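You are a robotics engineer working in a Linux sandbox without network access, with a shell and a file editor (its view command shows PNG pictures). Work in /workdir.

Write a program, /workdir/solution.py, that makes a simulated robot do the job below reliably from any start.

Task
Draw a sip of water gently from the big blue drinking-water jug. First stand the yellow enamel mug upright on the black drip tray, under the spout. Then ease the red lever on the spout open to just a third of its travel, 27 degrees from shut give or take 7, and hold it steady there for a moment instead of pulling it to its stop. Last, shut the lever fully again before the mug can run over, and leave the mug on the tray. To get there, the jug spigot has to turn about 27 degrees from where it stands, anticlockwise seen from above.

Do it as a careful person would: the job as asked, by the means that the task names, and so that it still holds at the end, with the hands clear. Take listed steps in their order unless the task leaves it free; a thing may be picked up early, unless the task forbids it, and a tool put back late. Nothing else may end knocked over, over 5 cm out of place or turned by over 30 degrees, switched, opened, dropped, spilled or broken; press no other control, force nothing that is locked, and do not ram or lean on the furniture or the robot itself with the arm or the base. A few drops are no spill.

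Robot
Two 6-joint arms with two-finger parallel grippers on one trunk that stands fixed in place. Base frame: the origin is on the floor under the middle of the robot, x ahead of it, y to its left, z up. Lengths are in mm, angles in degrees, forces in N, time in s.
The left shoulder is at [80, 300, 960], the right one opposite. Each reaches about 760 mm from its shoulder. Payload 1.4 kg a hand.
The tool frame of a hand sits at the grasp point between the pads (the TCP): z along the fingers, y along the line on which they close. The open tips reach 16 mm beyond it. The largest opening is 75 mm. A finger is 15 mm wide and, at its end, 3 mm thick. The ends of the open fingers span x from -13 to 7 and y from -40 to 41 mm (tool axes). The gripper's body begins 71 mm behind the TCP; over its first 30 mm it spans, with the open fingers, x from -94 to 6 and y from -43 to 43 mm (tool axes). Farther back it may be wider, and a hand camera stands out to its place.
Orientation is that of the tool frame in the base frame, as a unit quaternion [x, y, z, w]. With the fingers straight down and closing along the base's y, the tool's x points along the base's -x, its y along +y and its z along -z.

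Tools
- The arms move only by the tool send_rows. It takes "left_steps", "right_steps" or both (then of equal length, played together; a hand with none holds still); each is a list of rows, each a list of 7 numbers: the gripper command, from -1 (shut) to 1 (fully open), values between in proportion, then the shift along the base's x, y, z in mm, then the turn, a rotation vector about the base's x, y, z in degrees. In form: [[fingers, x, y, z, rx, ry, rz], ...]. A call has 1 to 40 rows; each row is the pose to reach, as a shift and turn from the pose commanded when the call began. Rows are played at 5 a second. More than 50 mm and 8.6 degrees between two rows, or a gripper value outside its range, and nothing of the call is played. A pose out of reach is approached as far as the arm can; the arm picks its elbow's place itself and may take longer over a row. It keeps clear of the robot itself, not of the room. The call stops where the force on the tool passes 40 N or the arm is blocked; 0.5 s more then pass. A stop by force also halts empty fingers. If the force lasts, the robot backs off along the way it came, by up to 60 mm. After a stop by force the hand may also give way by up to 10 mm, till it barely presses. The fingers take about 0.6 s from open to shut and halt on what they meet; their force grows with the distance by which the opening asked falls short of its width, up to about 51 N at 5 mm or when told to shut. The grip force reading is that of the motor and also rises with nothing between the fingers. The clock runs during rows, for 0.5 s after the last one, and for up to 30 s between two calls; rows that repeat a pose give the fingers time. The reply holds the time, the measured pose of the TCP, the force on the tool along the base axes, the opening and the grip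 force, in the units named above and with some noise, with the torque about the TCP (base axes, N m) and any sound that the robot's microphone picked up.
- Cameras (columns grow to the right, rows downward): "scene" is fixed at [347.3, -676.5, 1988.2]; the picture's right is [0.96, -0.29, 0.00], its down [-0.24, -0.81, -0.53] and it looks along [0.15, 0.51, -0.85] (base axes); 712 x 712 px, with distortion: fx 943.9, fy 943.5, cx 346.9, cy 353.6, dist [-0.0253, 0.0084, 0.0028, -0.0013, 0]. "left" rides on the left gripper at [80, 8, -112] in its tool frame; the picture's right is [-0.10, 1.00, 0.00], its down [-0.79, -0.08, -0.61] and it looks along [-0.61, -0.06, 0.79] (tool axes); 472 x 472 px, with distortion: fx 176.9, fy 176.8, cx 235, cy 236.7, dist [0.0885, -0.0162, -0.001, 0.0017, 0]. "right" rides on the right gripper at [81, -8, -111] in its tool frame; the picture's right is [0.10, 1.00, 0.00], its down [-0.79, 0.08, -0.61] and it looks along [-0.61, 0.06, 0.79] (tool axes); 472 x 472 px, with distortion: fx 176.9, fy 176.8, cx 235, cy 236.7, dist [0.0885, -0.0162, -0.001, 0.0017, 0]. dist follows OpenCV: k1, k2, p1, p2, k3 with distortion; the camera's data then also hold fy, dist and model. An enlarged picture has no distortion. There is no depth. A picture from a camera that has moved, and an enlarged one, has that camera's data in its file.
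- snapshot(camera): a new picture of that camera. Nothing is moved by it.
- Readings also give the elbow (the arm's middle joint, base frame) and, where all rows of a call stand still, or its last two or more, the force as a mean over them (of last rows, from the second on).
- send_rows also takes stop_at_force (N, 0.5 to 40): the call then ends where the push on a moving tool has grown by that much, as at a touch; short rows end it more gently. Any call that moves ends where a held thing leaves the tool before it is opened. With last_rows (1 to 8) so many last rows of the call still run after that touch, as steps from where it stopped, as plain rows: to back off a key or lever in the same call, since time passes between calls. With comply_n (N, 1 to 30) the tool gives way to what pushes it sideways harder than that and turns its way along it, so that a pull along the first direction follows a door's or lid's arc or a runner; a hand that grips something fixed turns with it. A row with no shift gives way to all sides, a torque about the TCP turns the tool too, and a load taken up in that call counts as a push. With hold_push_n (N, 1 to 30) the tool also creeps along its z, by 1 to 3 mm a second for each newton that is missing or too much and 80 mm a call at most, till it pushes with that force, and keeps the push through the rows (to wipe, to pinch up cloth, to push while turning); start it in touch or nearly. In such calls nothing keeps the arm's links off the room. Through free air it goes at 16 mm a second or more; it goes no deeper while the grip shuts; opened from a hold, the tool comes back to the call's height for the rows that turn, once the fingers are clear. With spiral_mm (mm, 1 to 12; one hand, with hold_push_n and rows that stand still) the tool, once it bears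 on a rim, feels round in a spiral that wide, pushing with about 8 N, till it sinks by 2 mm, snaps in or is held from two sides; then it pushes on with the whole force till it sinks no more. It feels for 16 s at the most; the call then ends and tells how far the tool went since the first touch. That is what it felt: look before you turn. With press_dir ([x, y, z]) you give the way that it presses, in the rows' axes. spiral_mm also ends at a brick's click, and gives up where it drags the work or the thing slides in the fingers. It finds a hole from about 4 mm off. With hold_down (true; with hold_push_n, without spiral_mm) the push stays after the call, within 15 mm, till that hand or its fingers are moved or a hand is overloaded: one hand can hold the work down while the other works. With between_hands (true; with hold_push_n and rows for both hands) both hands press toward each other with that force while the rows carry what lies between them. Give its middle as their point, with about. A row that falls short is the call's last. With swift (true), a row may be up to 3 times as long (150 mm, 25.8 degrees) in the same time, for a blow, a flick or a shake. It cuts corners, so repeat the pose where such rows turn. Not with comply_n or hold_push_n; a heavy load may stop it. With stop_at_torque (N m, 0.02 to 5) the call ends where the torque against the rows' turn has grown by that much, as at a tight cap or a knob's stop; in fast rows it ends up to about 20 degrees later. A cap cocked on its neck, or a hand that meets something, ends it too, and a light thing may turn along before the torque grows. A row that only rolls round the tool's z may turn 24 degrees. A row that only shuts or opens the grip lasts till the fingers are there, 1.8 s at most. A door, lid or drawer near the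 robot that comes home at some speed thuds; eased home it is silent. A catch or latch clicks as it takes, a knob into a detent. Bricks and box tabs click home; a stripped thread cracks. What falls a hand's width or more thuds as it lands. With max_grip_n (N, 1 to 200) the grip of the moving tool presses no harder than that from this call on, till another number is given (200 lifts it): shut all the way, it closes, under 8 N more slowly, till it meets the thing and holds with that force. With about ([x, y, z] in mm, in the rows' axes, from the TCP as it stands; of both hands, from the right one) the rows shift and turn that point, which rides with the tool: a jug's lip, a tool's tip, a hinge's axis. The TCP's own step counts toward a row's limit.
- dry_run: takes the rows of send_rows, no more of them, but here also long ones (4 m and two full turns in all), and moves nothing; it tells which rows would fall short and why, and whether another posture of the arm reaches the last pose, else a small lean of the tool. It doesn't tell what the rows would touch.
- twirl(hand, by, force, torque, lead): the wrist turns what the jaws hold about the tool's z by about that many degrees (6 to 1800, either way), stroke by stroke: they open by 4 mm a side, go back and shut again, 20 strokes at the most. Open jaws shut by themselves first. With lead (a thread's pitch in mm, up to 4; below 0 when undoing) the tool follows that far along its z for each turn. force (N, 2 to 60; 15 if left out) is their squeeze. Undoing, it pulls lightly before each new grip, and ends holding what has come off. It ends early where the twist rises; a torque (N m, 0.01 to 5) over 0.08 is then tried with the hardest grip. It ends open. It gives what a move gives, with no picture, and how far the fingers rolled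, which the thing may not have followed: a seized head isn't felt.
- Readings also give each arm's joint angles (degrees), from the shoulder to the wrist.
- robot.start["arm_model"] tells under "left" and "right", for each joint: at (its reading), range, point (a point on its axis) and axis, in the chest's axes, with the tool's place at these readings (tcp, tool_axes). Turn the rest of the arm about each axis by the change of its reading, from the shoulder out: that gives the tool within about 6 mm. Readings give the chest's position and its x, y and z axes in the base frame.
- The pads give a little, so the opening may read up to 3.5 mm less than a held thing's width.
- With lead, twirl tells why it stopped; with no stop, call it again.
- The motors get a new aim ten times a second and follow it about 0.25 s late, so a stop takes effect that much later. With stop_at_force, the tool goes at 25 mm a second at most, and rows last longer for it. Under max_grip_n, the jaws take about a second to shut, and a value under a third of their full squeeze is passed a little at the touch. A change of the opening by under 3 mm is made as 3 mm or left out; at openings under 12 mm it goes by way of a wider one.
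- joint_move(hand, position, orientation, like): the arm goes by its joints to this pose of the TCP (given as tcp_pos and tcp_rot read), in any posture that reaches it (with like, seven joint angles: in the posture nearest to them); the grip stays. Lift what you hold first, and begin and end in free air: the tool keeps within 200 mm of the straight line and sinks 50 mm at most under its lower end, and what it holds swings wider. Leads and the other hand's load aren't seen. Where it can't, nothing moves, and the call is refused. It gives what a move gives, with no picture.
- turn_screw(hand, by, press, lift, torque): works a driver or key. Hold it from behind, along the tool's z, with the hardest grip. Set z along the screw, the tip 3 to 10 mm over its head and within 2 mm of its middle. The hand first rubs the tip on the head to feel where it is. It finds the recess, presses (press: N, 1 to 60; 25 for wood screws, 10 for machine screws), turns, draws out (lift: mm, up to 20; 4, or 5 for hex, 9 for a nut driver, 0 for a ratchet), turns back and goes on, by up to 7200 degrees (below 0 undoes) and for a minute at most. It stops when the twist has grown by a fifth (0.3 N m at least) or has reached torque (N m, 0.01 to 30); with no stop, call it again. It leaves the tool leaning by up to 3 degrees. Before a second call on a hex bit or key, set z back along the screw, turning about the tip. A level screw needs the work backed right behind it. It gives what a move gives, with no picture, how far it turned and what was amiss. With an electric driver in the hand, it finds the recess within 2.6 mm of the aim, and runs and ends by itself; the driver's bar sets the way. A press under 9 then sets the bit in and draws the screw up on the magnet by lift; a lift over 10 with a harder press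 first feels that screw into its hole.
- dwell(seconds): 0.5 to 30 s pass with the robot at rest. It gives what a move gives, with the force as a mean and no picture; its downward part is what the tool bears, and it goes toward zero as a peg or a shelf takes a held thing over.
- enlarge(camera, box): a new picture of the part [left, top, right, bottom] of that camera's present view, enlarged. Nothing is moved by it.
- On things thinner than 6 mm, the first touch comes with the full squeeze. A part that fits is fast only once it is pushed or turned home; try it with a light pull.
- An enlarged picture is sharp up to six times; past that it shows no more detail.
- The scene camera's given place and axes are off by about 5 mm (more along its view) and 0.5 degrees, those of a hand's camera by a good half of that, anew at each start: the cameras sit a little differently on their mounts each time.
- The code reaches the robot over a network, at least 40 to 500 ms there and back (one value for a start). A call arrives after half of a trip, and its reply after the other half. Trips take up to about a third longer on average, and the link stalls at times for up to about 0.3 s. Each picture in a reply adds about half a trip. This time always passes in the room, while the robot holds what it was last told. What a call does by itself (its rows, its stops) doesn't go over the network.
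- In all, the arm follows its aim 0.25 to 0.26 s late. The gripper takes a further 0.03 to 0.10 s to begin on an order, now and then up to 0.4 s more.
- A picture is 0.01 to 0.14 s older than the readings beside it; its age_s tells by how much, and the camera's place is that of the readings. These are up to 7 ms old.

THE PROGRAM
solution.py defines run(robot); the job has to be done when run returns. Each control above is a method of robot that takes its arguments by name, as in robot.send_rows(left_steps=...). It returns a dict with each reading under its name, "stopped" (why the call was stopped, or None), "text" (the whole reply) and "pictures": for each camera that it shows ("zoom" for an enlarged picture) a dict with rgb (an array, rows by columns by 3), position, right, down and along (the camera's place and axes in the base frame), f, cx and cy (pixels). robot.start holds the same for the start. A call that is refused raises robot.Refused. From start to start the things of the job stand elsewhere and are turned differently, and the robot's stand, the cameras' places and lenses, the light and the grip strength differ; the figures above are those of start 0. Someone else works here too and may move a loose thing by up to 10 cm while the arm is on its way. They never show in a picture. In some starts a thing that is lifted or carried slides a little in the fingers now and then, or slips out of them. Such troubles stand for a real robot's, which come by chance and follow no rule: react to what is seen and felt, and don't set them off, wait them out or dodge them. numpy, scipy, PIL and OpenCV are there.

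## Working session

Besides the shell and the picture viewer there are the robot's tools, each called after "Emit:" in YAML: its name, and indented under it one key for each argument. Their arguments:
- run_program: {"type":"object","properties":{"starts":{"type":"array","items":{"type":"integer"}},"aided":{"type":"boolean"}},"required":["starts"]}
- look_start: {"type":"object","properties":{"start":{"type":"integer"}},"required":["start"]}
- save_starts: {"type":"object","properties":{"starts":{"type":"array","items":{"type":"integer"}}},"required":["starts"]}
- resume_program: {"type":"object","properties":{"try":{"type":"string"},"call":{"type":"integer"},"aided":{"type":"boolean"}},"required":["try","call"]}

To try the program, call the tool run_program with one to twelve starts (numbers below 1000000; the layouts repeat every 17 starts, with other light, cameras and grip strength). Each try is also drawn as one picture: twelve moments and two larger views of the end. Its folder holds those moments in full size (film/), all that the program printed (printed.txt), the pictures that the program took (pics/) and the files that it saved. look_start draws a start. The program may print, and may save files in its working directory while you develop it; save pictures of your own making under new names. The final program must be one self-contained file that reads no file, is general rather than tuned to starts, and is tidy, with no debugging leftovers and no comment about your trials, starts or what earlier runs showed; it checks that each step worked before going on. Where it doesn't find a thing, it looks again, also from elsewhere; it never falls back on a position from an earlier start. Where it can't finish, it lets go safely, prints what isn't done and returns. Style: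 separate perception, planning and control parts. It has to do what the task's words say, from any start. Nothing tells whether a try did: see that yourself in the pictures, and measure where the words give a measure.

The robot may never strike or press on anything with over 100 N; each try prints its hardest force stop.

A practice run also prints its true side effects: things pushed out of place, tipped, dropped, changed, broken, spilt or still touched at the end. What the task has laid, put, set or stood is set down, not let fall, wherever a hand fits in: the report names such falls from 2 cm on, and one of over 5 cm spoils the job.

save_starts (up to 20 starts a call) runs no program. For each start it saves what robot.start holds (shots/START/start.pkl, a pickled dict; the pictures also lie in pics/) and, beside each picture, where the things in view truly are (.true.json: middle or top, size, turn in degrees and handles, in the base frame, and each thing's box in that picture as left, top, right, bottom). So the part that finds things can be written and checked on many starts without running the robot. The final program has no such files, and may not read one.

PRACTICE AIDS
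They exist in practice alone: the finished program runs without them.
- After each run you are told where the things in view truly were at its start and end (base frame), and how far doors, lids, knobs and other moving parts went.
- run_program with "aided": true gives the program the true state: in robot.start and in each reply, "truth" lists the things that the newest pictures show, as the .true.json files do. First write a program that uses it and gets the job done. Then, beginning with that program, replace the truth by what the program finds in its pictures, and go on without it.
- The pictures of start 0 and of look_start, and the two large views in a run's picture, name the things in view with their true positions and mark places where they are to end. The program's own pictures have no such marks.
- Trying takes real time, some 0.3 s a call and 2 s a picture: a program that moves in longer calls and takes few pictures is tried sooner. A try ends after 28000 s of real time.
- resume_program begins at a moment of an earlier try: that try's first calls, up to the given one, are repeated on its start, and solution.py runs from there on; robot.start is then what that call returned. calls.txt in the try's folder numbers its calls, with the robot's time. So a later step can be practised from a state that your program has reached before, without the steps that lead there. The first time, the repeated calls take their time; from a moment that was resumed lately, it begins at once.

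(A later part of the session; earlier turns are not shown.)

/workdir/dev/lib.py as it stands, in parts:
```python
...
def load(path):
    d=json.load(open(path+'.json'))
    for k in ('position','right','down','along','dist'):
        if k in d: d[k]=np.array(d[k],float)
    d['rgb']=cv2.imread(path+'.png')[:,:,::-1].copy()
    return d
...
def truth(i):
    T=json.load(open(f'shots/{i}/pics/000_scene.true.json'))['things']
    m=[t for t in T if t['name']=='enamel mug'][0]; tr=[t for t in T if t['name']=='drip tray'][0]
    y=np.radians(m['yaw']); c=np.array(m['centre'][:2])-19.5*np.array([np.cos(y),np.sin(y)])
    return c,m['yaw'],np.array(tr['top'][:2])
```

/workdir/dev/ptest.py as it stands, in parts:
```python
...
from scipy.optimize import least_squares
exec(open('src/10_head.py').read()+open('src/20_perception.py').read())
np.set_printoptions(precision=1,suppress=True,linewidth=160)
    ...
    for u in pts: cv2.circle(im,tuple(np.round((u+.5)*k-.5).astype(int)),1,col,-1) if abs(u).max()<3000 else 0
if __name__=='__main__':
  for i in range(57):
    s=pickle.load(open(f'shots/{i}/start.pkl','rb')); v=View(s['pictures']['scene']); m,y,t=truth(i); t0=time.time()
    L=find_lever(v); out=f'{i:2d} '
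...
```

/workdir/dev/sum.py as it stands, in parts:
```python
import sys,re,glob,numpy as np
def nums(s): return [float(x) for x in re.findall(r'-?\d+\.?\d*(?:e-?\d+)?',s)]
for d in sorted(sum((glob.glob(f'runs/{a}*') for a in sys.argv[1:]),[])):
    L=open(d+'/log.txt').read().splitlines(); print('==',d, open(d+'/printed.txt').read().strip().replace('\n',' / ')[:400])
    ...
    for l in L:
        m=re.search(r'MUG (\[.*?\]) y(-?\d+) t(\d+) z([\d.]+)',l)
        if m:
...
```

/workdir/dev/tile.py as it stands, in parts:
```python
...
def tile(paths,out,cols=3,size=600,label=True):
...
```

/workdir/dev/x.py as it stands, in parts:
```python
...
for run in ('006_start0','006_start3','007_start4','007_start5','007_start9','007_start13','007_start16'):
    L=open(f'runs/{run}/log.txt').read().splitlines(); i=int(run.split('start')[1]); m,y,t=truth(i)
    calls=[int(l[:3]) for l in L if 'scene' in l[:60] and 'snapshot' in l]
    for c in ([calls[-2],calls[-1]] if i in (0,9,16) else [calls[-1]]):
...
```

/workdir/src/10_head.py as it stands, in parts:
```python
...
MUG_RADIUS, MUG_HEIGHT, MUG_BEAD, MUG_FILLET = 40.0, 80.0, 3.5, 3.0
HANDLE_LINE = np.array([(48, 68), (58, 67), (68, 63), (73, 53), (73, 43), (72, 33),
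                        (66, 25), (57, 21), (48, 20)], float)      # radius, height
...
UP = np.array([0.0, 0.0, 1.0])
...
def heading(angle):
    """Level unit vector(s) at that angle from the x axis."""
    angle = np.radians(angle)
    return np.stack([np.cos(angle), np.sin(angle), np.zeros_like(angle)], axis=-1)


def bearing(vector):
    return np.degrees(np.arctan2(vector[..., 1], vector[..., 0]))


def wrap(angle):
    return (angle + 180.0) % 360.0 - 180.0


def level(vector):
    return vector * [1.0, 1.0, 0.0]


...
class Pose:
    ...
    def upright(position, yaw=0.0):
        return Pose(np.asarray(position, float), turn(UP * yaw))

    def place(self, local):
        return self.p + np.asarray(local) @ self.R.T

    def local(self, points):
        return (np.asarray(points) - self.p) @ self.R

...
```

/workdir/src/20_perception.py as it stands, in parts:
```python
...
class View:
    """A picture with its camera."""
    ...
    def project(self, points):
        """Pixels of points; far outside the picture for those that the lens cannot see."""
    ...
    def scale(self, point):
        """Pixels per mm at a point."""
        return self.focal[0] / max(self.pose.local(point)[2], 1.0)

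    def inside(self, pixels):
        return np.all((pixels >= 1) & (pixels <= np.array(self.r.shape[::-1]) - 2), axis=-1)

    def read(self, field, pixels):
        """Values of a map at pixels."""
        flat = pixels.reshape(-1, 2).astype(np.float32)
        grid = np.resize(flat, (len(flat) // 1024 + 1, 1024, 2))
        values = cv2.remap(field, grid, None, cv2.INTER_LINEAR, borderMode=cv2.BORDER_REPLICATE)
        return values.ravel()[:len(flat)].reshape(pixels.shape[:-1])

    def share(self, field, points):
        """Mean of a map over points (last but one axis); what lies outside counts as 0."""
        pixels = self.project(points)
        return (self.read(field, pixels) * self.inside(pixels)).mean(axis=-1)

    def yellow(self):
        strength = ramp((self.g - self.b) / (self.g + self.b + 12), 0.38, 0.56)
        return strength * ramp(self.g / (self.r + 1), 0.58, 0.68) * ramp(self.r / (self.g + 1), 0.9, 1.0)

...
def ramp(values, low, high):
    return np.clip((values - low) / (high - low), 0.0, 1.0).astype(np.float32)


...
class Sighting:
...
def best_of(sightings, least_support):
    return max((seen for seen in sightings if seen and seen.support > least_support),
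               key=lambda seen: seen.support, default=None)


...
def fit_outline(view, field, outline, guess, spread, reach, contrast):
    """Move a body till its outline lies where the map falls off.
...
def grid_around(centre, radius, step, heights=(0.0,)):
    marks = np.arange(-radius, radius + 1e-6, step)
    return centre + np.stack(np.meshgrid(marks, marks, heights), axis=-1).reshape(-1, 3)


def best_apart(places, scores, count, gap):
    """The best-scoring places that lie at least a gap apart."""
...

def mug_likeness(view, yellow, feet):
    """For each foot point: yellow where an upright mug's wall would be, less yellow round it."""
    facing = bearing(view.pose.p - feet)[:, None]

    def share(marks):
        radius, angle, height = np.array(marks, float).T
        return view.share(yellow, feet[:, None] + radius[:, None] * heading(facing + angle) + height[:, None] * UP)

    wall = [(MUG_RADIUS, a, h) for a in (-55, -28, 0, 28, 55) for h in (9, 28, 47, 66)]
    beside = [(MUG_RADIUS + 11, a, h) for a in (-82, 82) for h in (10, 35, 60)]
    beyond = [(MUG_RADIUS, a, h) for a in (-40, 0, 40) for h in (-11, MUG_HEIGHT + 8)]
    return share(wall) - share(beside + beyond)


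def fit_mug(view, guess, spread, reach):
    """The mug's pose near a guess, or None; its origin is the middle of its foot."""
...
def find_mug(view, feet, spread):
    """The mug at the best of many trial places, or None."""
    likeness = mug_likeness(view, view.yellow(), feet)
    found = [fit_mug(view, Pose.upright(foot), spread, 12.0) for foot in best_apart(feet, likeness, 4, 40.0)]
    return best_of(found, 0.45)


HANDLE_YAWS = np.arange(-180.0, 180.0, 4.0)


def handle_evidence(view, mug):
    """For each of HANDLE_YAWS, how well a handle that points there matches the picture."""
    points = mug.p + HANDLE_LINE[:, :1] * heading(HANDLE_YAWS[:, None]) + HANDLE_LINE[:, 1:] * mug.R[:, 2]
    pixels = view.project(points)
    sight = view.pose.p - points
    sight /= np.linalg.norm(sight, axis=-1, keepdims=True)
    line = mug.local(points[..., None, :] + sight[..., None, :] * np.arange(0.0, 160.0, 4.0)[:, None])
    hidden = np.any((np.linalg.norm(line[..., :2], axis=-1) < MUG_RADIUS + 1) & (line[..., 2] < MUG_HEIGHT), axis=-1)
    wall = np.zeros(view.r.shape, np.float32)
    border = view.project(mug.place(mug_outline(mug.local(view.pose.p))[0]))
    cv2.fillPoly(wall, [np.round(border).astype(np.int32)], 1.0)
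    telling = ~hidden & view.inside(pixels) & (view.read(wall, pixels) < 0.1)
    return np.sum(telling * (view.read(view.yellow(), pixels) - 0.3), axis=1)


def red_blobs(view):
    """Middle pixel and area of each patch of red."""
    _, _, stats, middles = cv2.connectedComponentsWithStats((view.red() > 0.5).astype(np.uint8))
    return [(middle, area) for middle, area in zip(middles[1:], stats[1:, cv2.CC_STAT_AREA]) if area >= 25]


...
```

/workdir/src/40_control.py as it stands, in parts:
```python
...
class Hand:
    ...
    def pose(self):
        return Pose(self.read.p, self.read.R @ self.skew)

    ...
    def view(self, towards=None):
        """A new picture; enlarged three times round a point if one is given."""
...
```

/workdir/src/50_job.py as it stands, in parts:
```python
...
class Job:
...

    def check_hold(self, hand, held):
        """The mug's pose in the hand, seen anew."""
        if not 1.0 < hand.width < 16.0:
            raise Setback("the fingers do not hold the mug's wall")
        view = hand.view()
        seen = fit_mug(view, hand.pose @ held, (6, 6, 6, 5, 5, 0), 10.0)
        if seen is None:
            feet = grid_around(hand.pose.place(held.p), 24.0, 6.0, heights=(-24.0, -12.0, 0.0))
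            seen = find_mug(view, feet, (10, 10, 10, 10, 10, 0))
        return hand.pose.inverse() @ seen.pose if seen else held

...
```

View /workdir/dev/t.png

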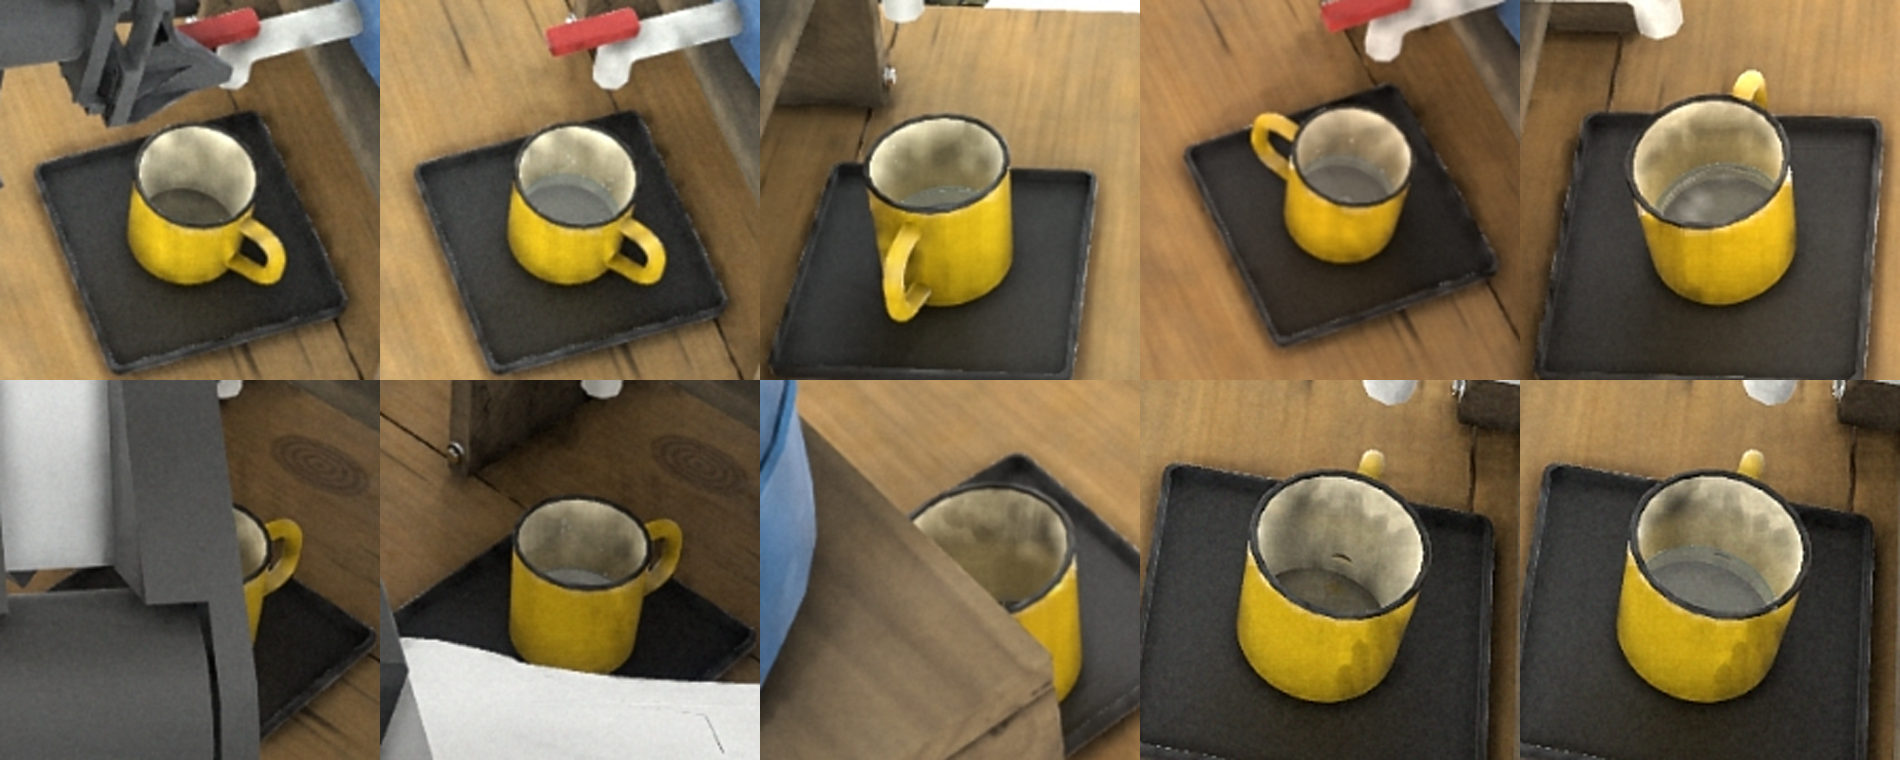

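```bash
cd /workdir; cat > dev/htest.py <<'E'
"""offline test of the mug search on hand views of logged runs (reference: fit from the logged pose)"""
import sys,re,glob,os; sys.path.insert(0,'dev')
from ptest import *; from pic import pic
def nums(s): return [float(x) for x in re.findall(r'-?\d+\.?\d*(?:e-?\d+)?',s)]
def cases(prefixes):
    for d in sorted(sum((glob.glob(f'runs/{a}*') for a in prefixes),[])):
        run=d[5:]; L=open(d+'/log.txt').read().splitlines(); foot=None
        for k,l in enumerate(L):
            if l[4:12]=='snapshot' and ('see_mug' in l or 'check_hold' in l):
                nxt=[x.strip() for x in L[k+1:k+5] if x.strip().startswith(('see_mug','check_hold'))][:1]
                if nxt and 'None' not in L[k+1]:
                    foot=nums(nxt[0][nxt[0].index('world'):])[:3] if 'world' in nxt[0] else nums(nxt[0])[:3]
                m=re.search(r'MUG (\[.*?\]) y(-?\d+)',l)
                if foot: yield run,int(l[:3]),np.array(foot),'hold' if 'check_hold' in l else 'see',m and int(m[2])
if __name__=='__main__':
    rng=np.random.default_rng(0); bad=n=0; sup=[]; t0=time.time(); seen=set()
    for run,call,foot,kind,yaw in cases(sys.argv[1:]):
        v=View(load(pic(run,call))); key=(run,kind,*np.round(v.pose.p/25))
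        if key in seen: continue
        seen.add(key)
        ref=best_of([fit_mug(v,Pose.upright(foot+o),(12,12,12,6,6,0),12.) for o in ([0,0,0],[0,0,8],[0,0,-8])],0.45)
        if ref is None: print(run,call,kind,'no ref'); continue
        sup.append(ref.support)
        for _ in range(2):
            c=ref.pose.p+rng.uniform(-1,1,3)*[40,40,15]
            s=find_mug(v,grid_around(c,120,8.,heights=(-24,-12,0,12,24.)),(12,12,12,4,4,0)); n+=1
            if s is None or np.linalg.norm(s.pose.p-ref.pose.p)>5: bad+=1; print(run,call,kind,'ref',round(ref.support,2),'dist',round(np.linalg.norm(v.pose.p-ref.pose.p)),s and (s.pose.p-ref.pose.p,round(s.support,2)))
    print(bad,'of',n,'support',np.percentile(sup,[0,5,50])*100,time.time()-t0)
E
python3 dev/htest.py 006 007 | tail -30
```

```text
006_start0 52 hold ref 0.67 dist 164 (array([-3.3, -2.3, -5.2]), 0.51)
006_start3 31 hold ref 0.89 dist 139 None
007_start13 34 hold ref 0.94 dist 149 None
007_start13 36 hold ref 0.94 dist 150 None
007_start13 36 hold ref 0.94 dist 150 None
007_start13 70 see ref 0.88 dist 146 None
007_start13 78 hold ref 0.95 dist 148 None
007_start16 22 see ref 0.79 dist 145 None
007_start16 22 see ref 0.79 dist 145 None
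007_start16 39 see ref 0.75 dist 147 None
007_start16 39 see ref 0.75 dist 147 None
007_start16 86 hold ref 0.79 dist 147 None
007_start16 94 hold ref 0.82 dist 148 None
007_start16 96 hold ref 0.86 dist 148 None
007_start16 98 hold ref 0.88 dist 148 None
007_start16 101 hold ref 0.87 dist 148 None
007_start2 21 see ref 0.81 dist 150 None
007_start4 19 see ref 0.75 dist 147 None
007_start4 19 see ref 0.75 dist 147 None
007_start4 34 see ref 0.78 dist 147 None
007_start4 39 hold ref 0.76 dist 150 None
007_start4 47 hold ref 0.81 dist 151 None
007_start4 49 hold ref 0.82 dist 150 None
007_start4 51 hold ref 0.79 dist 150 None
007_start9 20 see ref 0.81 dist 144 None
007_start9 22 hold ref 0.8 dist 152 None
007_start9 31 hold ref 0.75 dist 152 None
007_start9 35 hold ref 0.86 dist 152 None
007_start9 40 hold ref 0.86 dist 152 None
32 of 196 support [54.6 59.1 85.8] 18.658836126327515
```

```bash
cd /workdir; python3 - <<'E'
import re
s=open('src/20_perception.py').read()
a=s.index('def mug_likeness'); b=s.index('HANDLE_YAWS =')
s=s[:a]+'''def mug_likeness(view, feet):
    """For each foot point: how far an upright mug there has a yellow wall with an edge all round."""
    towards = level(view.pose.p - feet)
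    half = np.degrees(np.arccos(MUG_RADIUS / np.maximum(np.linalg.norm(towards, axis=1), MUG_RADIUS)))

    def points(marks):
        radius, round_to, height = np.array(marks, float).T
        out = heading(bearing(towards)[:, None] + half[:, None] * round_to)
        return feet[:, None] + radius[:, None] * out + height[:, None] * UP

    def border(margin):
        sides = [(MUG_RADIUS + margin, side, h) for side in (-1, 1) for h in (12, 30, 48, 66)]
        ends = [(MUG_RADIUS, part, h) for part in (-0.5, 0, 0.5) for h in (-margin, MUG_HEIGHT - MUG_BEAD + margin)]
        return view.read(view.yellowness(), view.project(points(sides + ends)))

    wall = points([(MUG_RADIUS, part, h) for part in (-0.55, -0.25, 0, 0.25, 0.55) for h in (10, 28, 46)])
    return view.share(view.yellow(), wall) * ramp(border(-7.0) - border(7.0), 4.0, 50.0).mean(axis=1)


def fit_mug(view, guess, spread, reach):
    """The mug's pose near a guess, or None; its origin is the middle of its foot."""
    seen = fit_outline(view, view.yellowness(), mug_outline, guess, spread, reach, contrast=14.0)
    pose = seen.pose
    front = MUG_RADIUS * heading(bearing(pose.local(view.pose.p)) + np.linspace(-55, 55, 15))
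    wall = pose.place(np.vstack([front + UP * h for h in (8, 20, 32, 44)]))
    bead = view.read(view.r, view.project(pose.place(front + UP * (MUG_HEIGHT - MUG_BEAD / 2))))
    dark_bead = np.median(bead) < 0.72 * np.median(view.read(view.r, view.project(wall)))
    return seen if seen.support > 0.45 and dark_bead and view.share(view.yellow(), wall) > 0.45 else None


def find_mug(view, feet, spread, expected=None):
    """The mug at the best of many trial places or where it is expected, or None."""
    guesses = [Pose.upright(foot) for foot in best_apart(feet, mug_likeness(view, feet), 5, 25.0)]
    return best_of([fit_mug(view, guess, spread, 12.0) for guess in (*guesses, expected) if guess], 0.45)


'''+s[b:]
s=s.replace('''    def yellow(self):
''','''    def yellowness(self):
        return self.g - self.b

    def yellow(self):
''')
open('src/20_perception.py','w').write(s)
E
python3 dev/htest.py 006 007 | tail -30; python3 dev/ptest.py > /tmp/pt.txt; grep -c NO /tmp/pt.txt; python3 - <<'E'
import re,numpy as np
R=[]
for l in open('/tmp/pt.txt'):
    m=re.search(r'mug \[(.*?)\] s (\S+) handle +(\S+) (\S+) (\S+)s',l)
    if m: R.append([np.hypot(*map(float,m[1].split())),float(m[2]),abs(float(m[3])),float(m[4]),float(m[5])])
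    else: print(l)
print(np.percentile(R,[0,10,50,90,100],axis=0).round(2))
E
```

```text
006_start0 47 hold ref 0.6 dist 165 (array([-3.1, -2.3, -3.6]), 0.51)
006_start0 50 hold ref 0.69 dist 164 (array([-2.9, -2.3, -4.7]), 0.53)
006_start0 50 hold ref 0.69 dist 164 (array([-2.7, -2.3, -4.4]), 0.56)
006_start0 52 hold ref 0.67 dist 164 (array([-2.8, -2. , -4.8]), 0.51)
006_start0 52 hold ref 0.67 dist 164 (array([-2.9, -2.1, -4.9]), 0.52)
5 of 196 support [54.6 59.1 85.8] 19.497052669525146
4
20 lever [0.9 1. ] yaw  -0.6 s 1.00 | tray [ 1.2 -0.6] -0.2 s 0.88 | NO MUG 0.2s

22 lever [ 2.2 -0.7] yaw  -0.5 s 1.00 | tray [ 0.3 -2. ] -0.1 s 0.85 | NO MUG 0.2s

41 lever [-9.  -0.1] yaw  -1.9 s 1.00 | tray [-0.8  1.5]  0.2 s 0.73 | NO MUG 0.2s

50 lever [-0.   3.5] yaw  -0.9 s 1.00 | tray [ 0.1 -2.7] -0.2 s 0.94 | NO MUG 0.2s

[[ 1.000e-01  6.000e-01  0.000e+00 -1.200e+00  2.000e-01]
 [ 8.300e-01  6.800e-01  0.000e+00 -5.600e-01  2.000e-01]
 [ 2.970e+00  8.100e-01  3.000e+00  9.000e-01  3.000e-01]
 [ 5.210e+00  8.800e-01  1.608e+02  3.060e+00  4.000e-01]
 [ 6.400e+00  9.100e-01  1.800e+02  3.900e+00  5.000e-01]]
```

```bash
cd /workdir; cat > dev/x.py <<'E'
import sys; sys.path.insert(0,'dev')
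from ptest import *; from tile import tile
ims=[]
for i in range(57):
    s=pickle.load(open(f'shots/{i}/start.pkl','rb')); v=View(s['pictures']['scene']); m,y,t=truth(i)
    M=find_mug(v,grid_around(np.array([500,0,800.]),450,10),(15,15,0,0,0,0))
    err=None
    if M:
        e=handle_evidence(v,M.pose); err=wrap(HANDLE_YAWS[e.argmax()]-y)
    if M is None or abs(err)>15:
        u=v.project(np.r_[m,840]).astype(int); k=int(100*v.scale(np.r_[m,840]))
        im=cv2.resize(v.rgb[max(u[1]-k,0):u[1]+k,max(u[0]-k,0):u[0]+k,::-1],(300,300),interpolation=cv2.INTER_CUBIC)
        cv2.putText(im,f'{i} {err and round(err)} {M and round(e.max(),1)} rel{wrap(y-bearing(v.pose.p-np.r_[m,0])):.0f}',(4,18),0,.6,(255,255,255),2); ims.append(im)
print(len(ims)); tile(ims,'dev/t.png',6,300)
E
python3 dev/x.py
```

```text
14
```

View /workdir/dev/t.png

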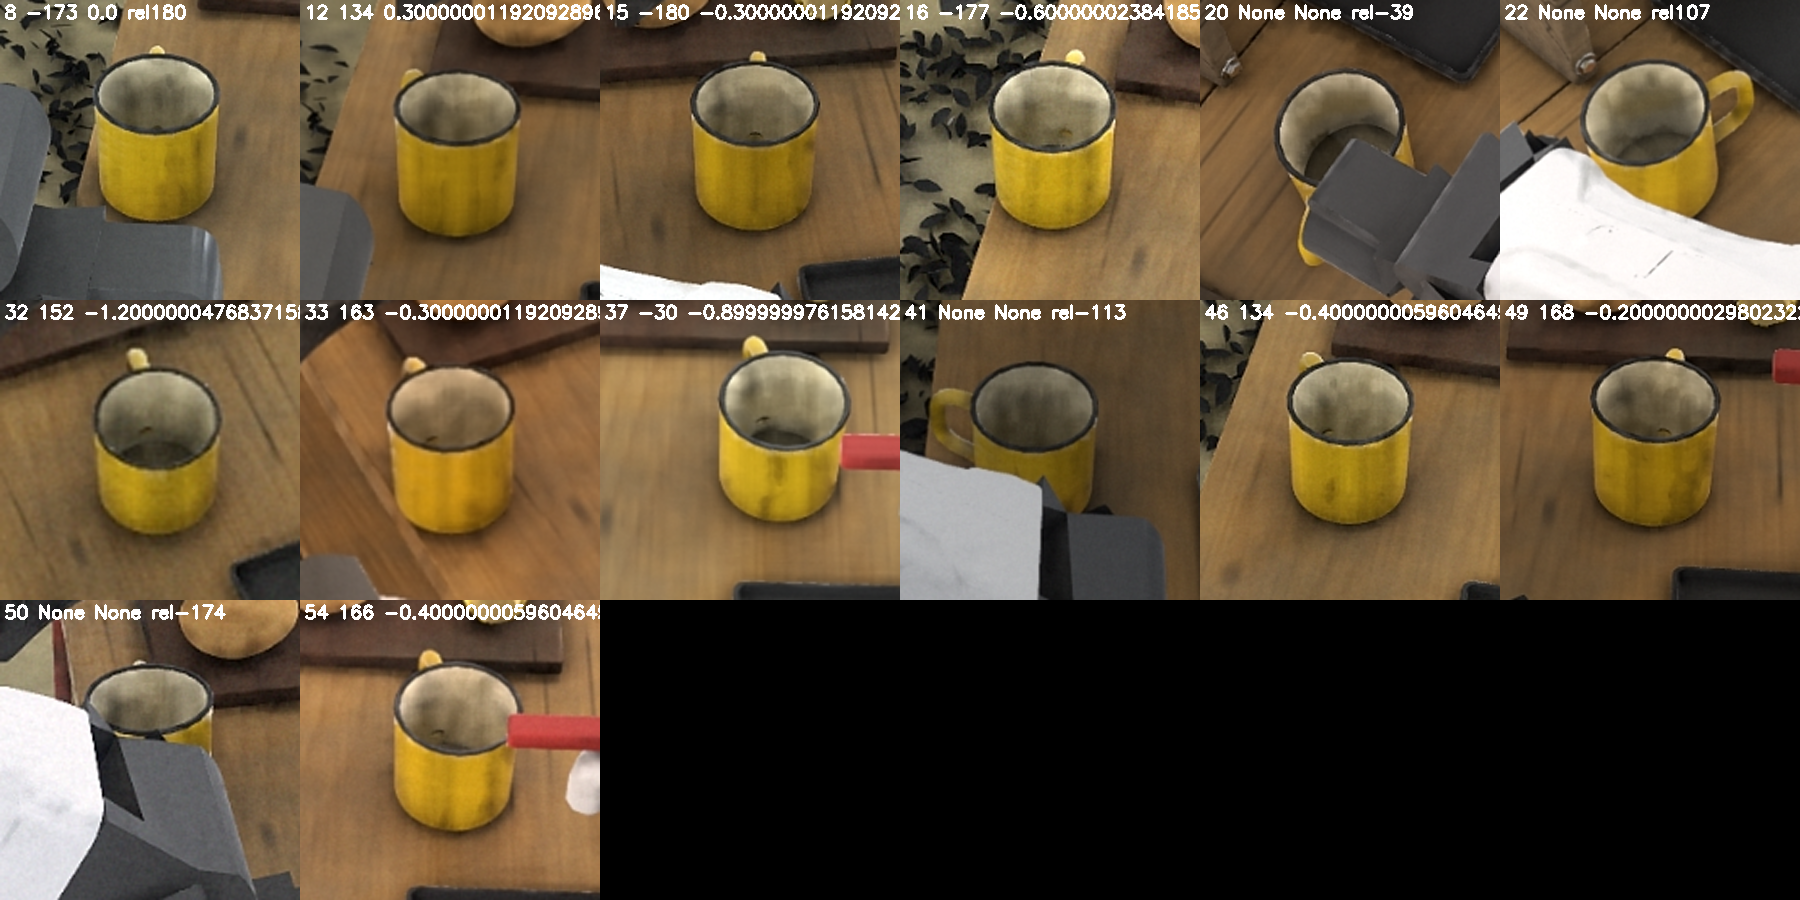

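```bash
cd /workdir; python3 - <<'E'
s=open('src/20_perception.py').read()
a=s.index('def handle_evidence'); b=s.index('def red_blobs')
s=s[:a]+'''def handle_colour(view, mug, pixels):
    """How far pixels may show the handle: plain yellow, or, where it gleams, of the wall's hue and light."""
    hue = view.yellowness() / np.maximum(view.r - view.b, 10.0)
    wall_hue = np.median(view.read(hue, view.project(mug_front(view, mug, (8, 20, 32)))))
    light = view.g - 0.5 * view.b + 20.0
    ring = 13.0 * view.scale(mug.p) * heading(np.arange(0.0, 360.0, 30.0))[:, :2]
    round_about = np.percentile(view.read(light, pixels[..., None, :] + ring), 40, axis=-1)
    gleam = ramp(view.read(light, pixels) / round_about, 1.1, 1.3) * ramp(view.read(hue, pixels) - wall_hue, -0.2, -0.1)
    return np.maximum(view.read(view.yellow(), pixels), gleam * ramp(view.read(view.yellowness(), pixels), 15, 30))


def handle_evidence(view, mug):
    """For each of HANDLE_YAWS, how well a handle that points there matches the picture."""
    points = mug.p + HANDLE_LINE[:, :1] * heading(HANDLE_YAWS[:, None]) + HANDLE_LINE[:, 1:] * mug.R[:, 2]
    pixels = view.project(points)
    rims = (MUG_RADIUS + 3.0) * heading(HANDLE_YAWS) + UP * np.array([0.0, MUG_HEIGHT])[:, None, None]
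    body = np.zeros(view.r.shape, np.float32)
    corners = np.round(view.project(mug.place(rims.reshape(-1, 3)))).astype(np.int32)
    cv2.fillConvexPoly(body, cv2.convexHull(corners), 1.0)
    telling = view.inside(pixels) & (view.read(body, pixels) < 0.1)
    return np.sum(telling * (handle_colour(view, mug, pixels) - 0.3), axis=1)


'''+s[b:]
a=s.index('def fit_mug'); b=s.index('def find_mug')
s=s[:a]+'''def mug_front(view, mug, heights):
    """Points of the wall that faces the camera."""
    front = MUG_RADIUS * heading(bearing(mug.local(view.pose.p)) + np.linspace(-55, 55, 15))
    return mug.place(np.vstack([front + UP * height for height in heights]))


def fit_mug(view, guess, spread, reach):
    """The mug's pose near a guess, or None; its origin is the middle of its foot."""
    seen = fit_outline(view, view.yellowness(), mug_outline, guess, spread, reach, contrast=14.0)
    wall = mug_front(view, seen.pose, (8, 20, 32, 44))
    bead = mug_front(view, seen.pose, [MUG_HEIGHT - MUG_BEAD / 2])
    bead_light, wall_light = (np.median(view.read(view.r, view.project(part))) for part in (bead, wall))
    is_mug = seen.support > 0.45 and bead_light < 0.72 * wall_light and view.share(view.yellow(), wall) > 0.45
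    return seen if is_mug else None


'''+s[b:]
open('src/20_perception.py','w').write(s)
E
cat > dev/handtest.py <<'E'
import sys; sys.path.insert(0,'dev')
from htest import *
out=[]
for i in range(57):
    s=pickle.load(open(f'shots/{i}/start.pkl','rb')); v=View(s['pictures']['scene']); m,y,t=truth(i)
    M=find_mug(v,grid_around(np.array([500,0,800.]),450,10),(15,15,0,0,0,0))
    if M:
        e=handle_evidence(v,M.pose); d=np.abs(wrap(HANDLE_YAWS-y)); out.append((i,round(d[e.argmax()]),round(float(e[d<10].max()),1),round(float(e[d>40].max()),1)))
print('scene bad',[o for o in out if o[1]>12 or o[2]-o[3]<0.7]); print(np.percentile(np.array(out)[:,1:],[0,10,50,90,100],axis=0))
out=[]; seen=set()
for run,call,foot,kind,yaw in cases(sys.argv[1:]):
    v=View(load(pic(run,call))); key=(run,kind,*np.round(v.pose.p/25))
    if key in seen or kind!='see' or yaw is None: continue
    seen.add(key); M=fit_mug(v,Pose.upright(foot),(12,12,12,6,6,0),12.)
    if M:
        e=handle_evidence(v,M.pose); d=np.abs(wrap(HANDLE_YAWS-yaw))
        out.append(f'{run[4:]}:{call} rel{wrap(yaw-bearing(v.pose.p-foot)):.0f} e{d[e.argmax()]:.0f} {e[d<10].max():.1f}/{e[d>40].max():.1f}')
print(' | '.join(out))
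E
python3 dev/handtest.py 006 007
```

```text
scene bad [(8, 155, 0.0, 0.0), (35, 7, 0.0, -0.3)]
[[  0.    0.   -1.2]
 [  0.2   1.4  -0.9]
 [  2.    4.2  -0.3]
 [  4.    6.3   0. ]
 [155.    6.3   0.9]]
start0:18 rel72 e18 -0.5/0.0 | start0:21 rel79 e34 0.3/0.5 | start0:23 rel80 e6 0.3/0.1 | start3:19 rel-66 e2 4.1/0.0 | start3:22 rel-71 e6 6.2/0.0 | start3:25 rel-73 e2 0.9/0.0 | start13:18 rel-167 e179 0.0/0.0 | start13:20 rel-170 e179 0.0/0.0 | start13:22 rel-172 e179 0.0/0.0 | start13:65 rel171 e161 0.0/0.0 | start13:68 rel174 e161 0.0/0.0 | start13:70 rel173 e161 0.0/0.0 | start16:17 rel-133 e3 0.1/0.0 | start16:20 rel-129 e111 0.0/0.0 | start16:22 rel-128 e111 0.0/0.0 | start16:30 rel-128 e1 0.8/0.0 | start16:33 rel-143 e119 0.0/0.0 | start16:36 rel-147 e127 0.0/0.0 | start16:39 rel-152 e135 0.0/0.0 | start16:52 rel-124 e3 0.4/0.0 | start16:71 rel-123 e107 0.0/0.0 | start2:16 rel-103 e0 3.4/0.0 | start2:18 rel-107 e0 3.2/0.0 | start2:21 rel-111 e0 1.4/0.0 | start4:14 rel-98 e0 1.5/0.0 | start4:17 rel-106 e0 2.5/0.8 | start4:19 rel-107 e4 1.9/0.5 | start4:30 rel-104 e16 0.8/0.9 | start4:32 rel-111 e0 3.4/1.0 | start4:34 rel-113 e4 3.0/0.5 | start5:17 rel106 e3 1.8/0.0 | start5:19 rel108 e7 1.6/0.4 | start5:21 rel111 e1 1.5/0.8 | start9:15 rel112 e1 1.9/0.2 | start9:18 rel117 e1 1.0/0.1 | start9:20 rel119 e1 1.1/0.0
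```

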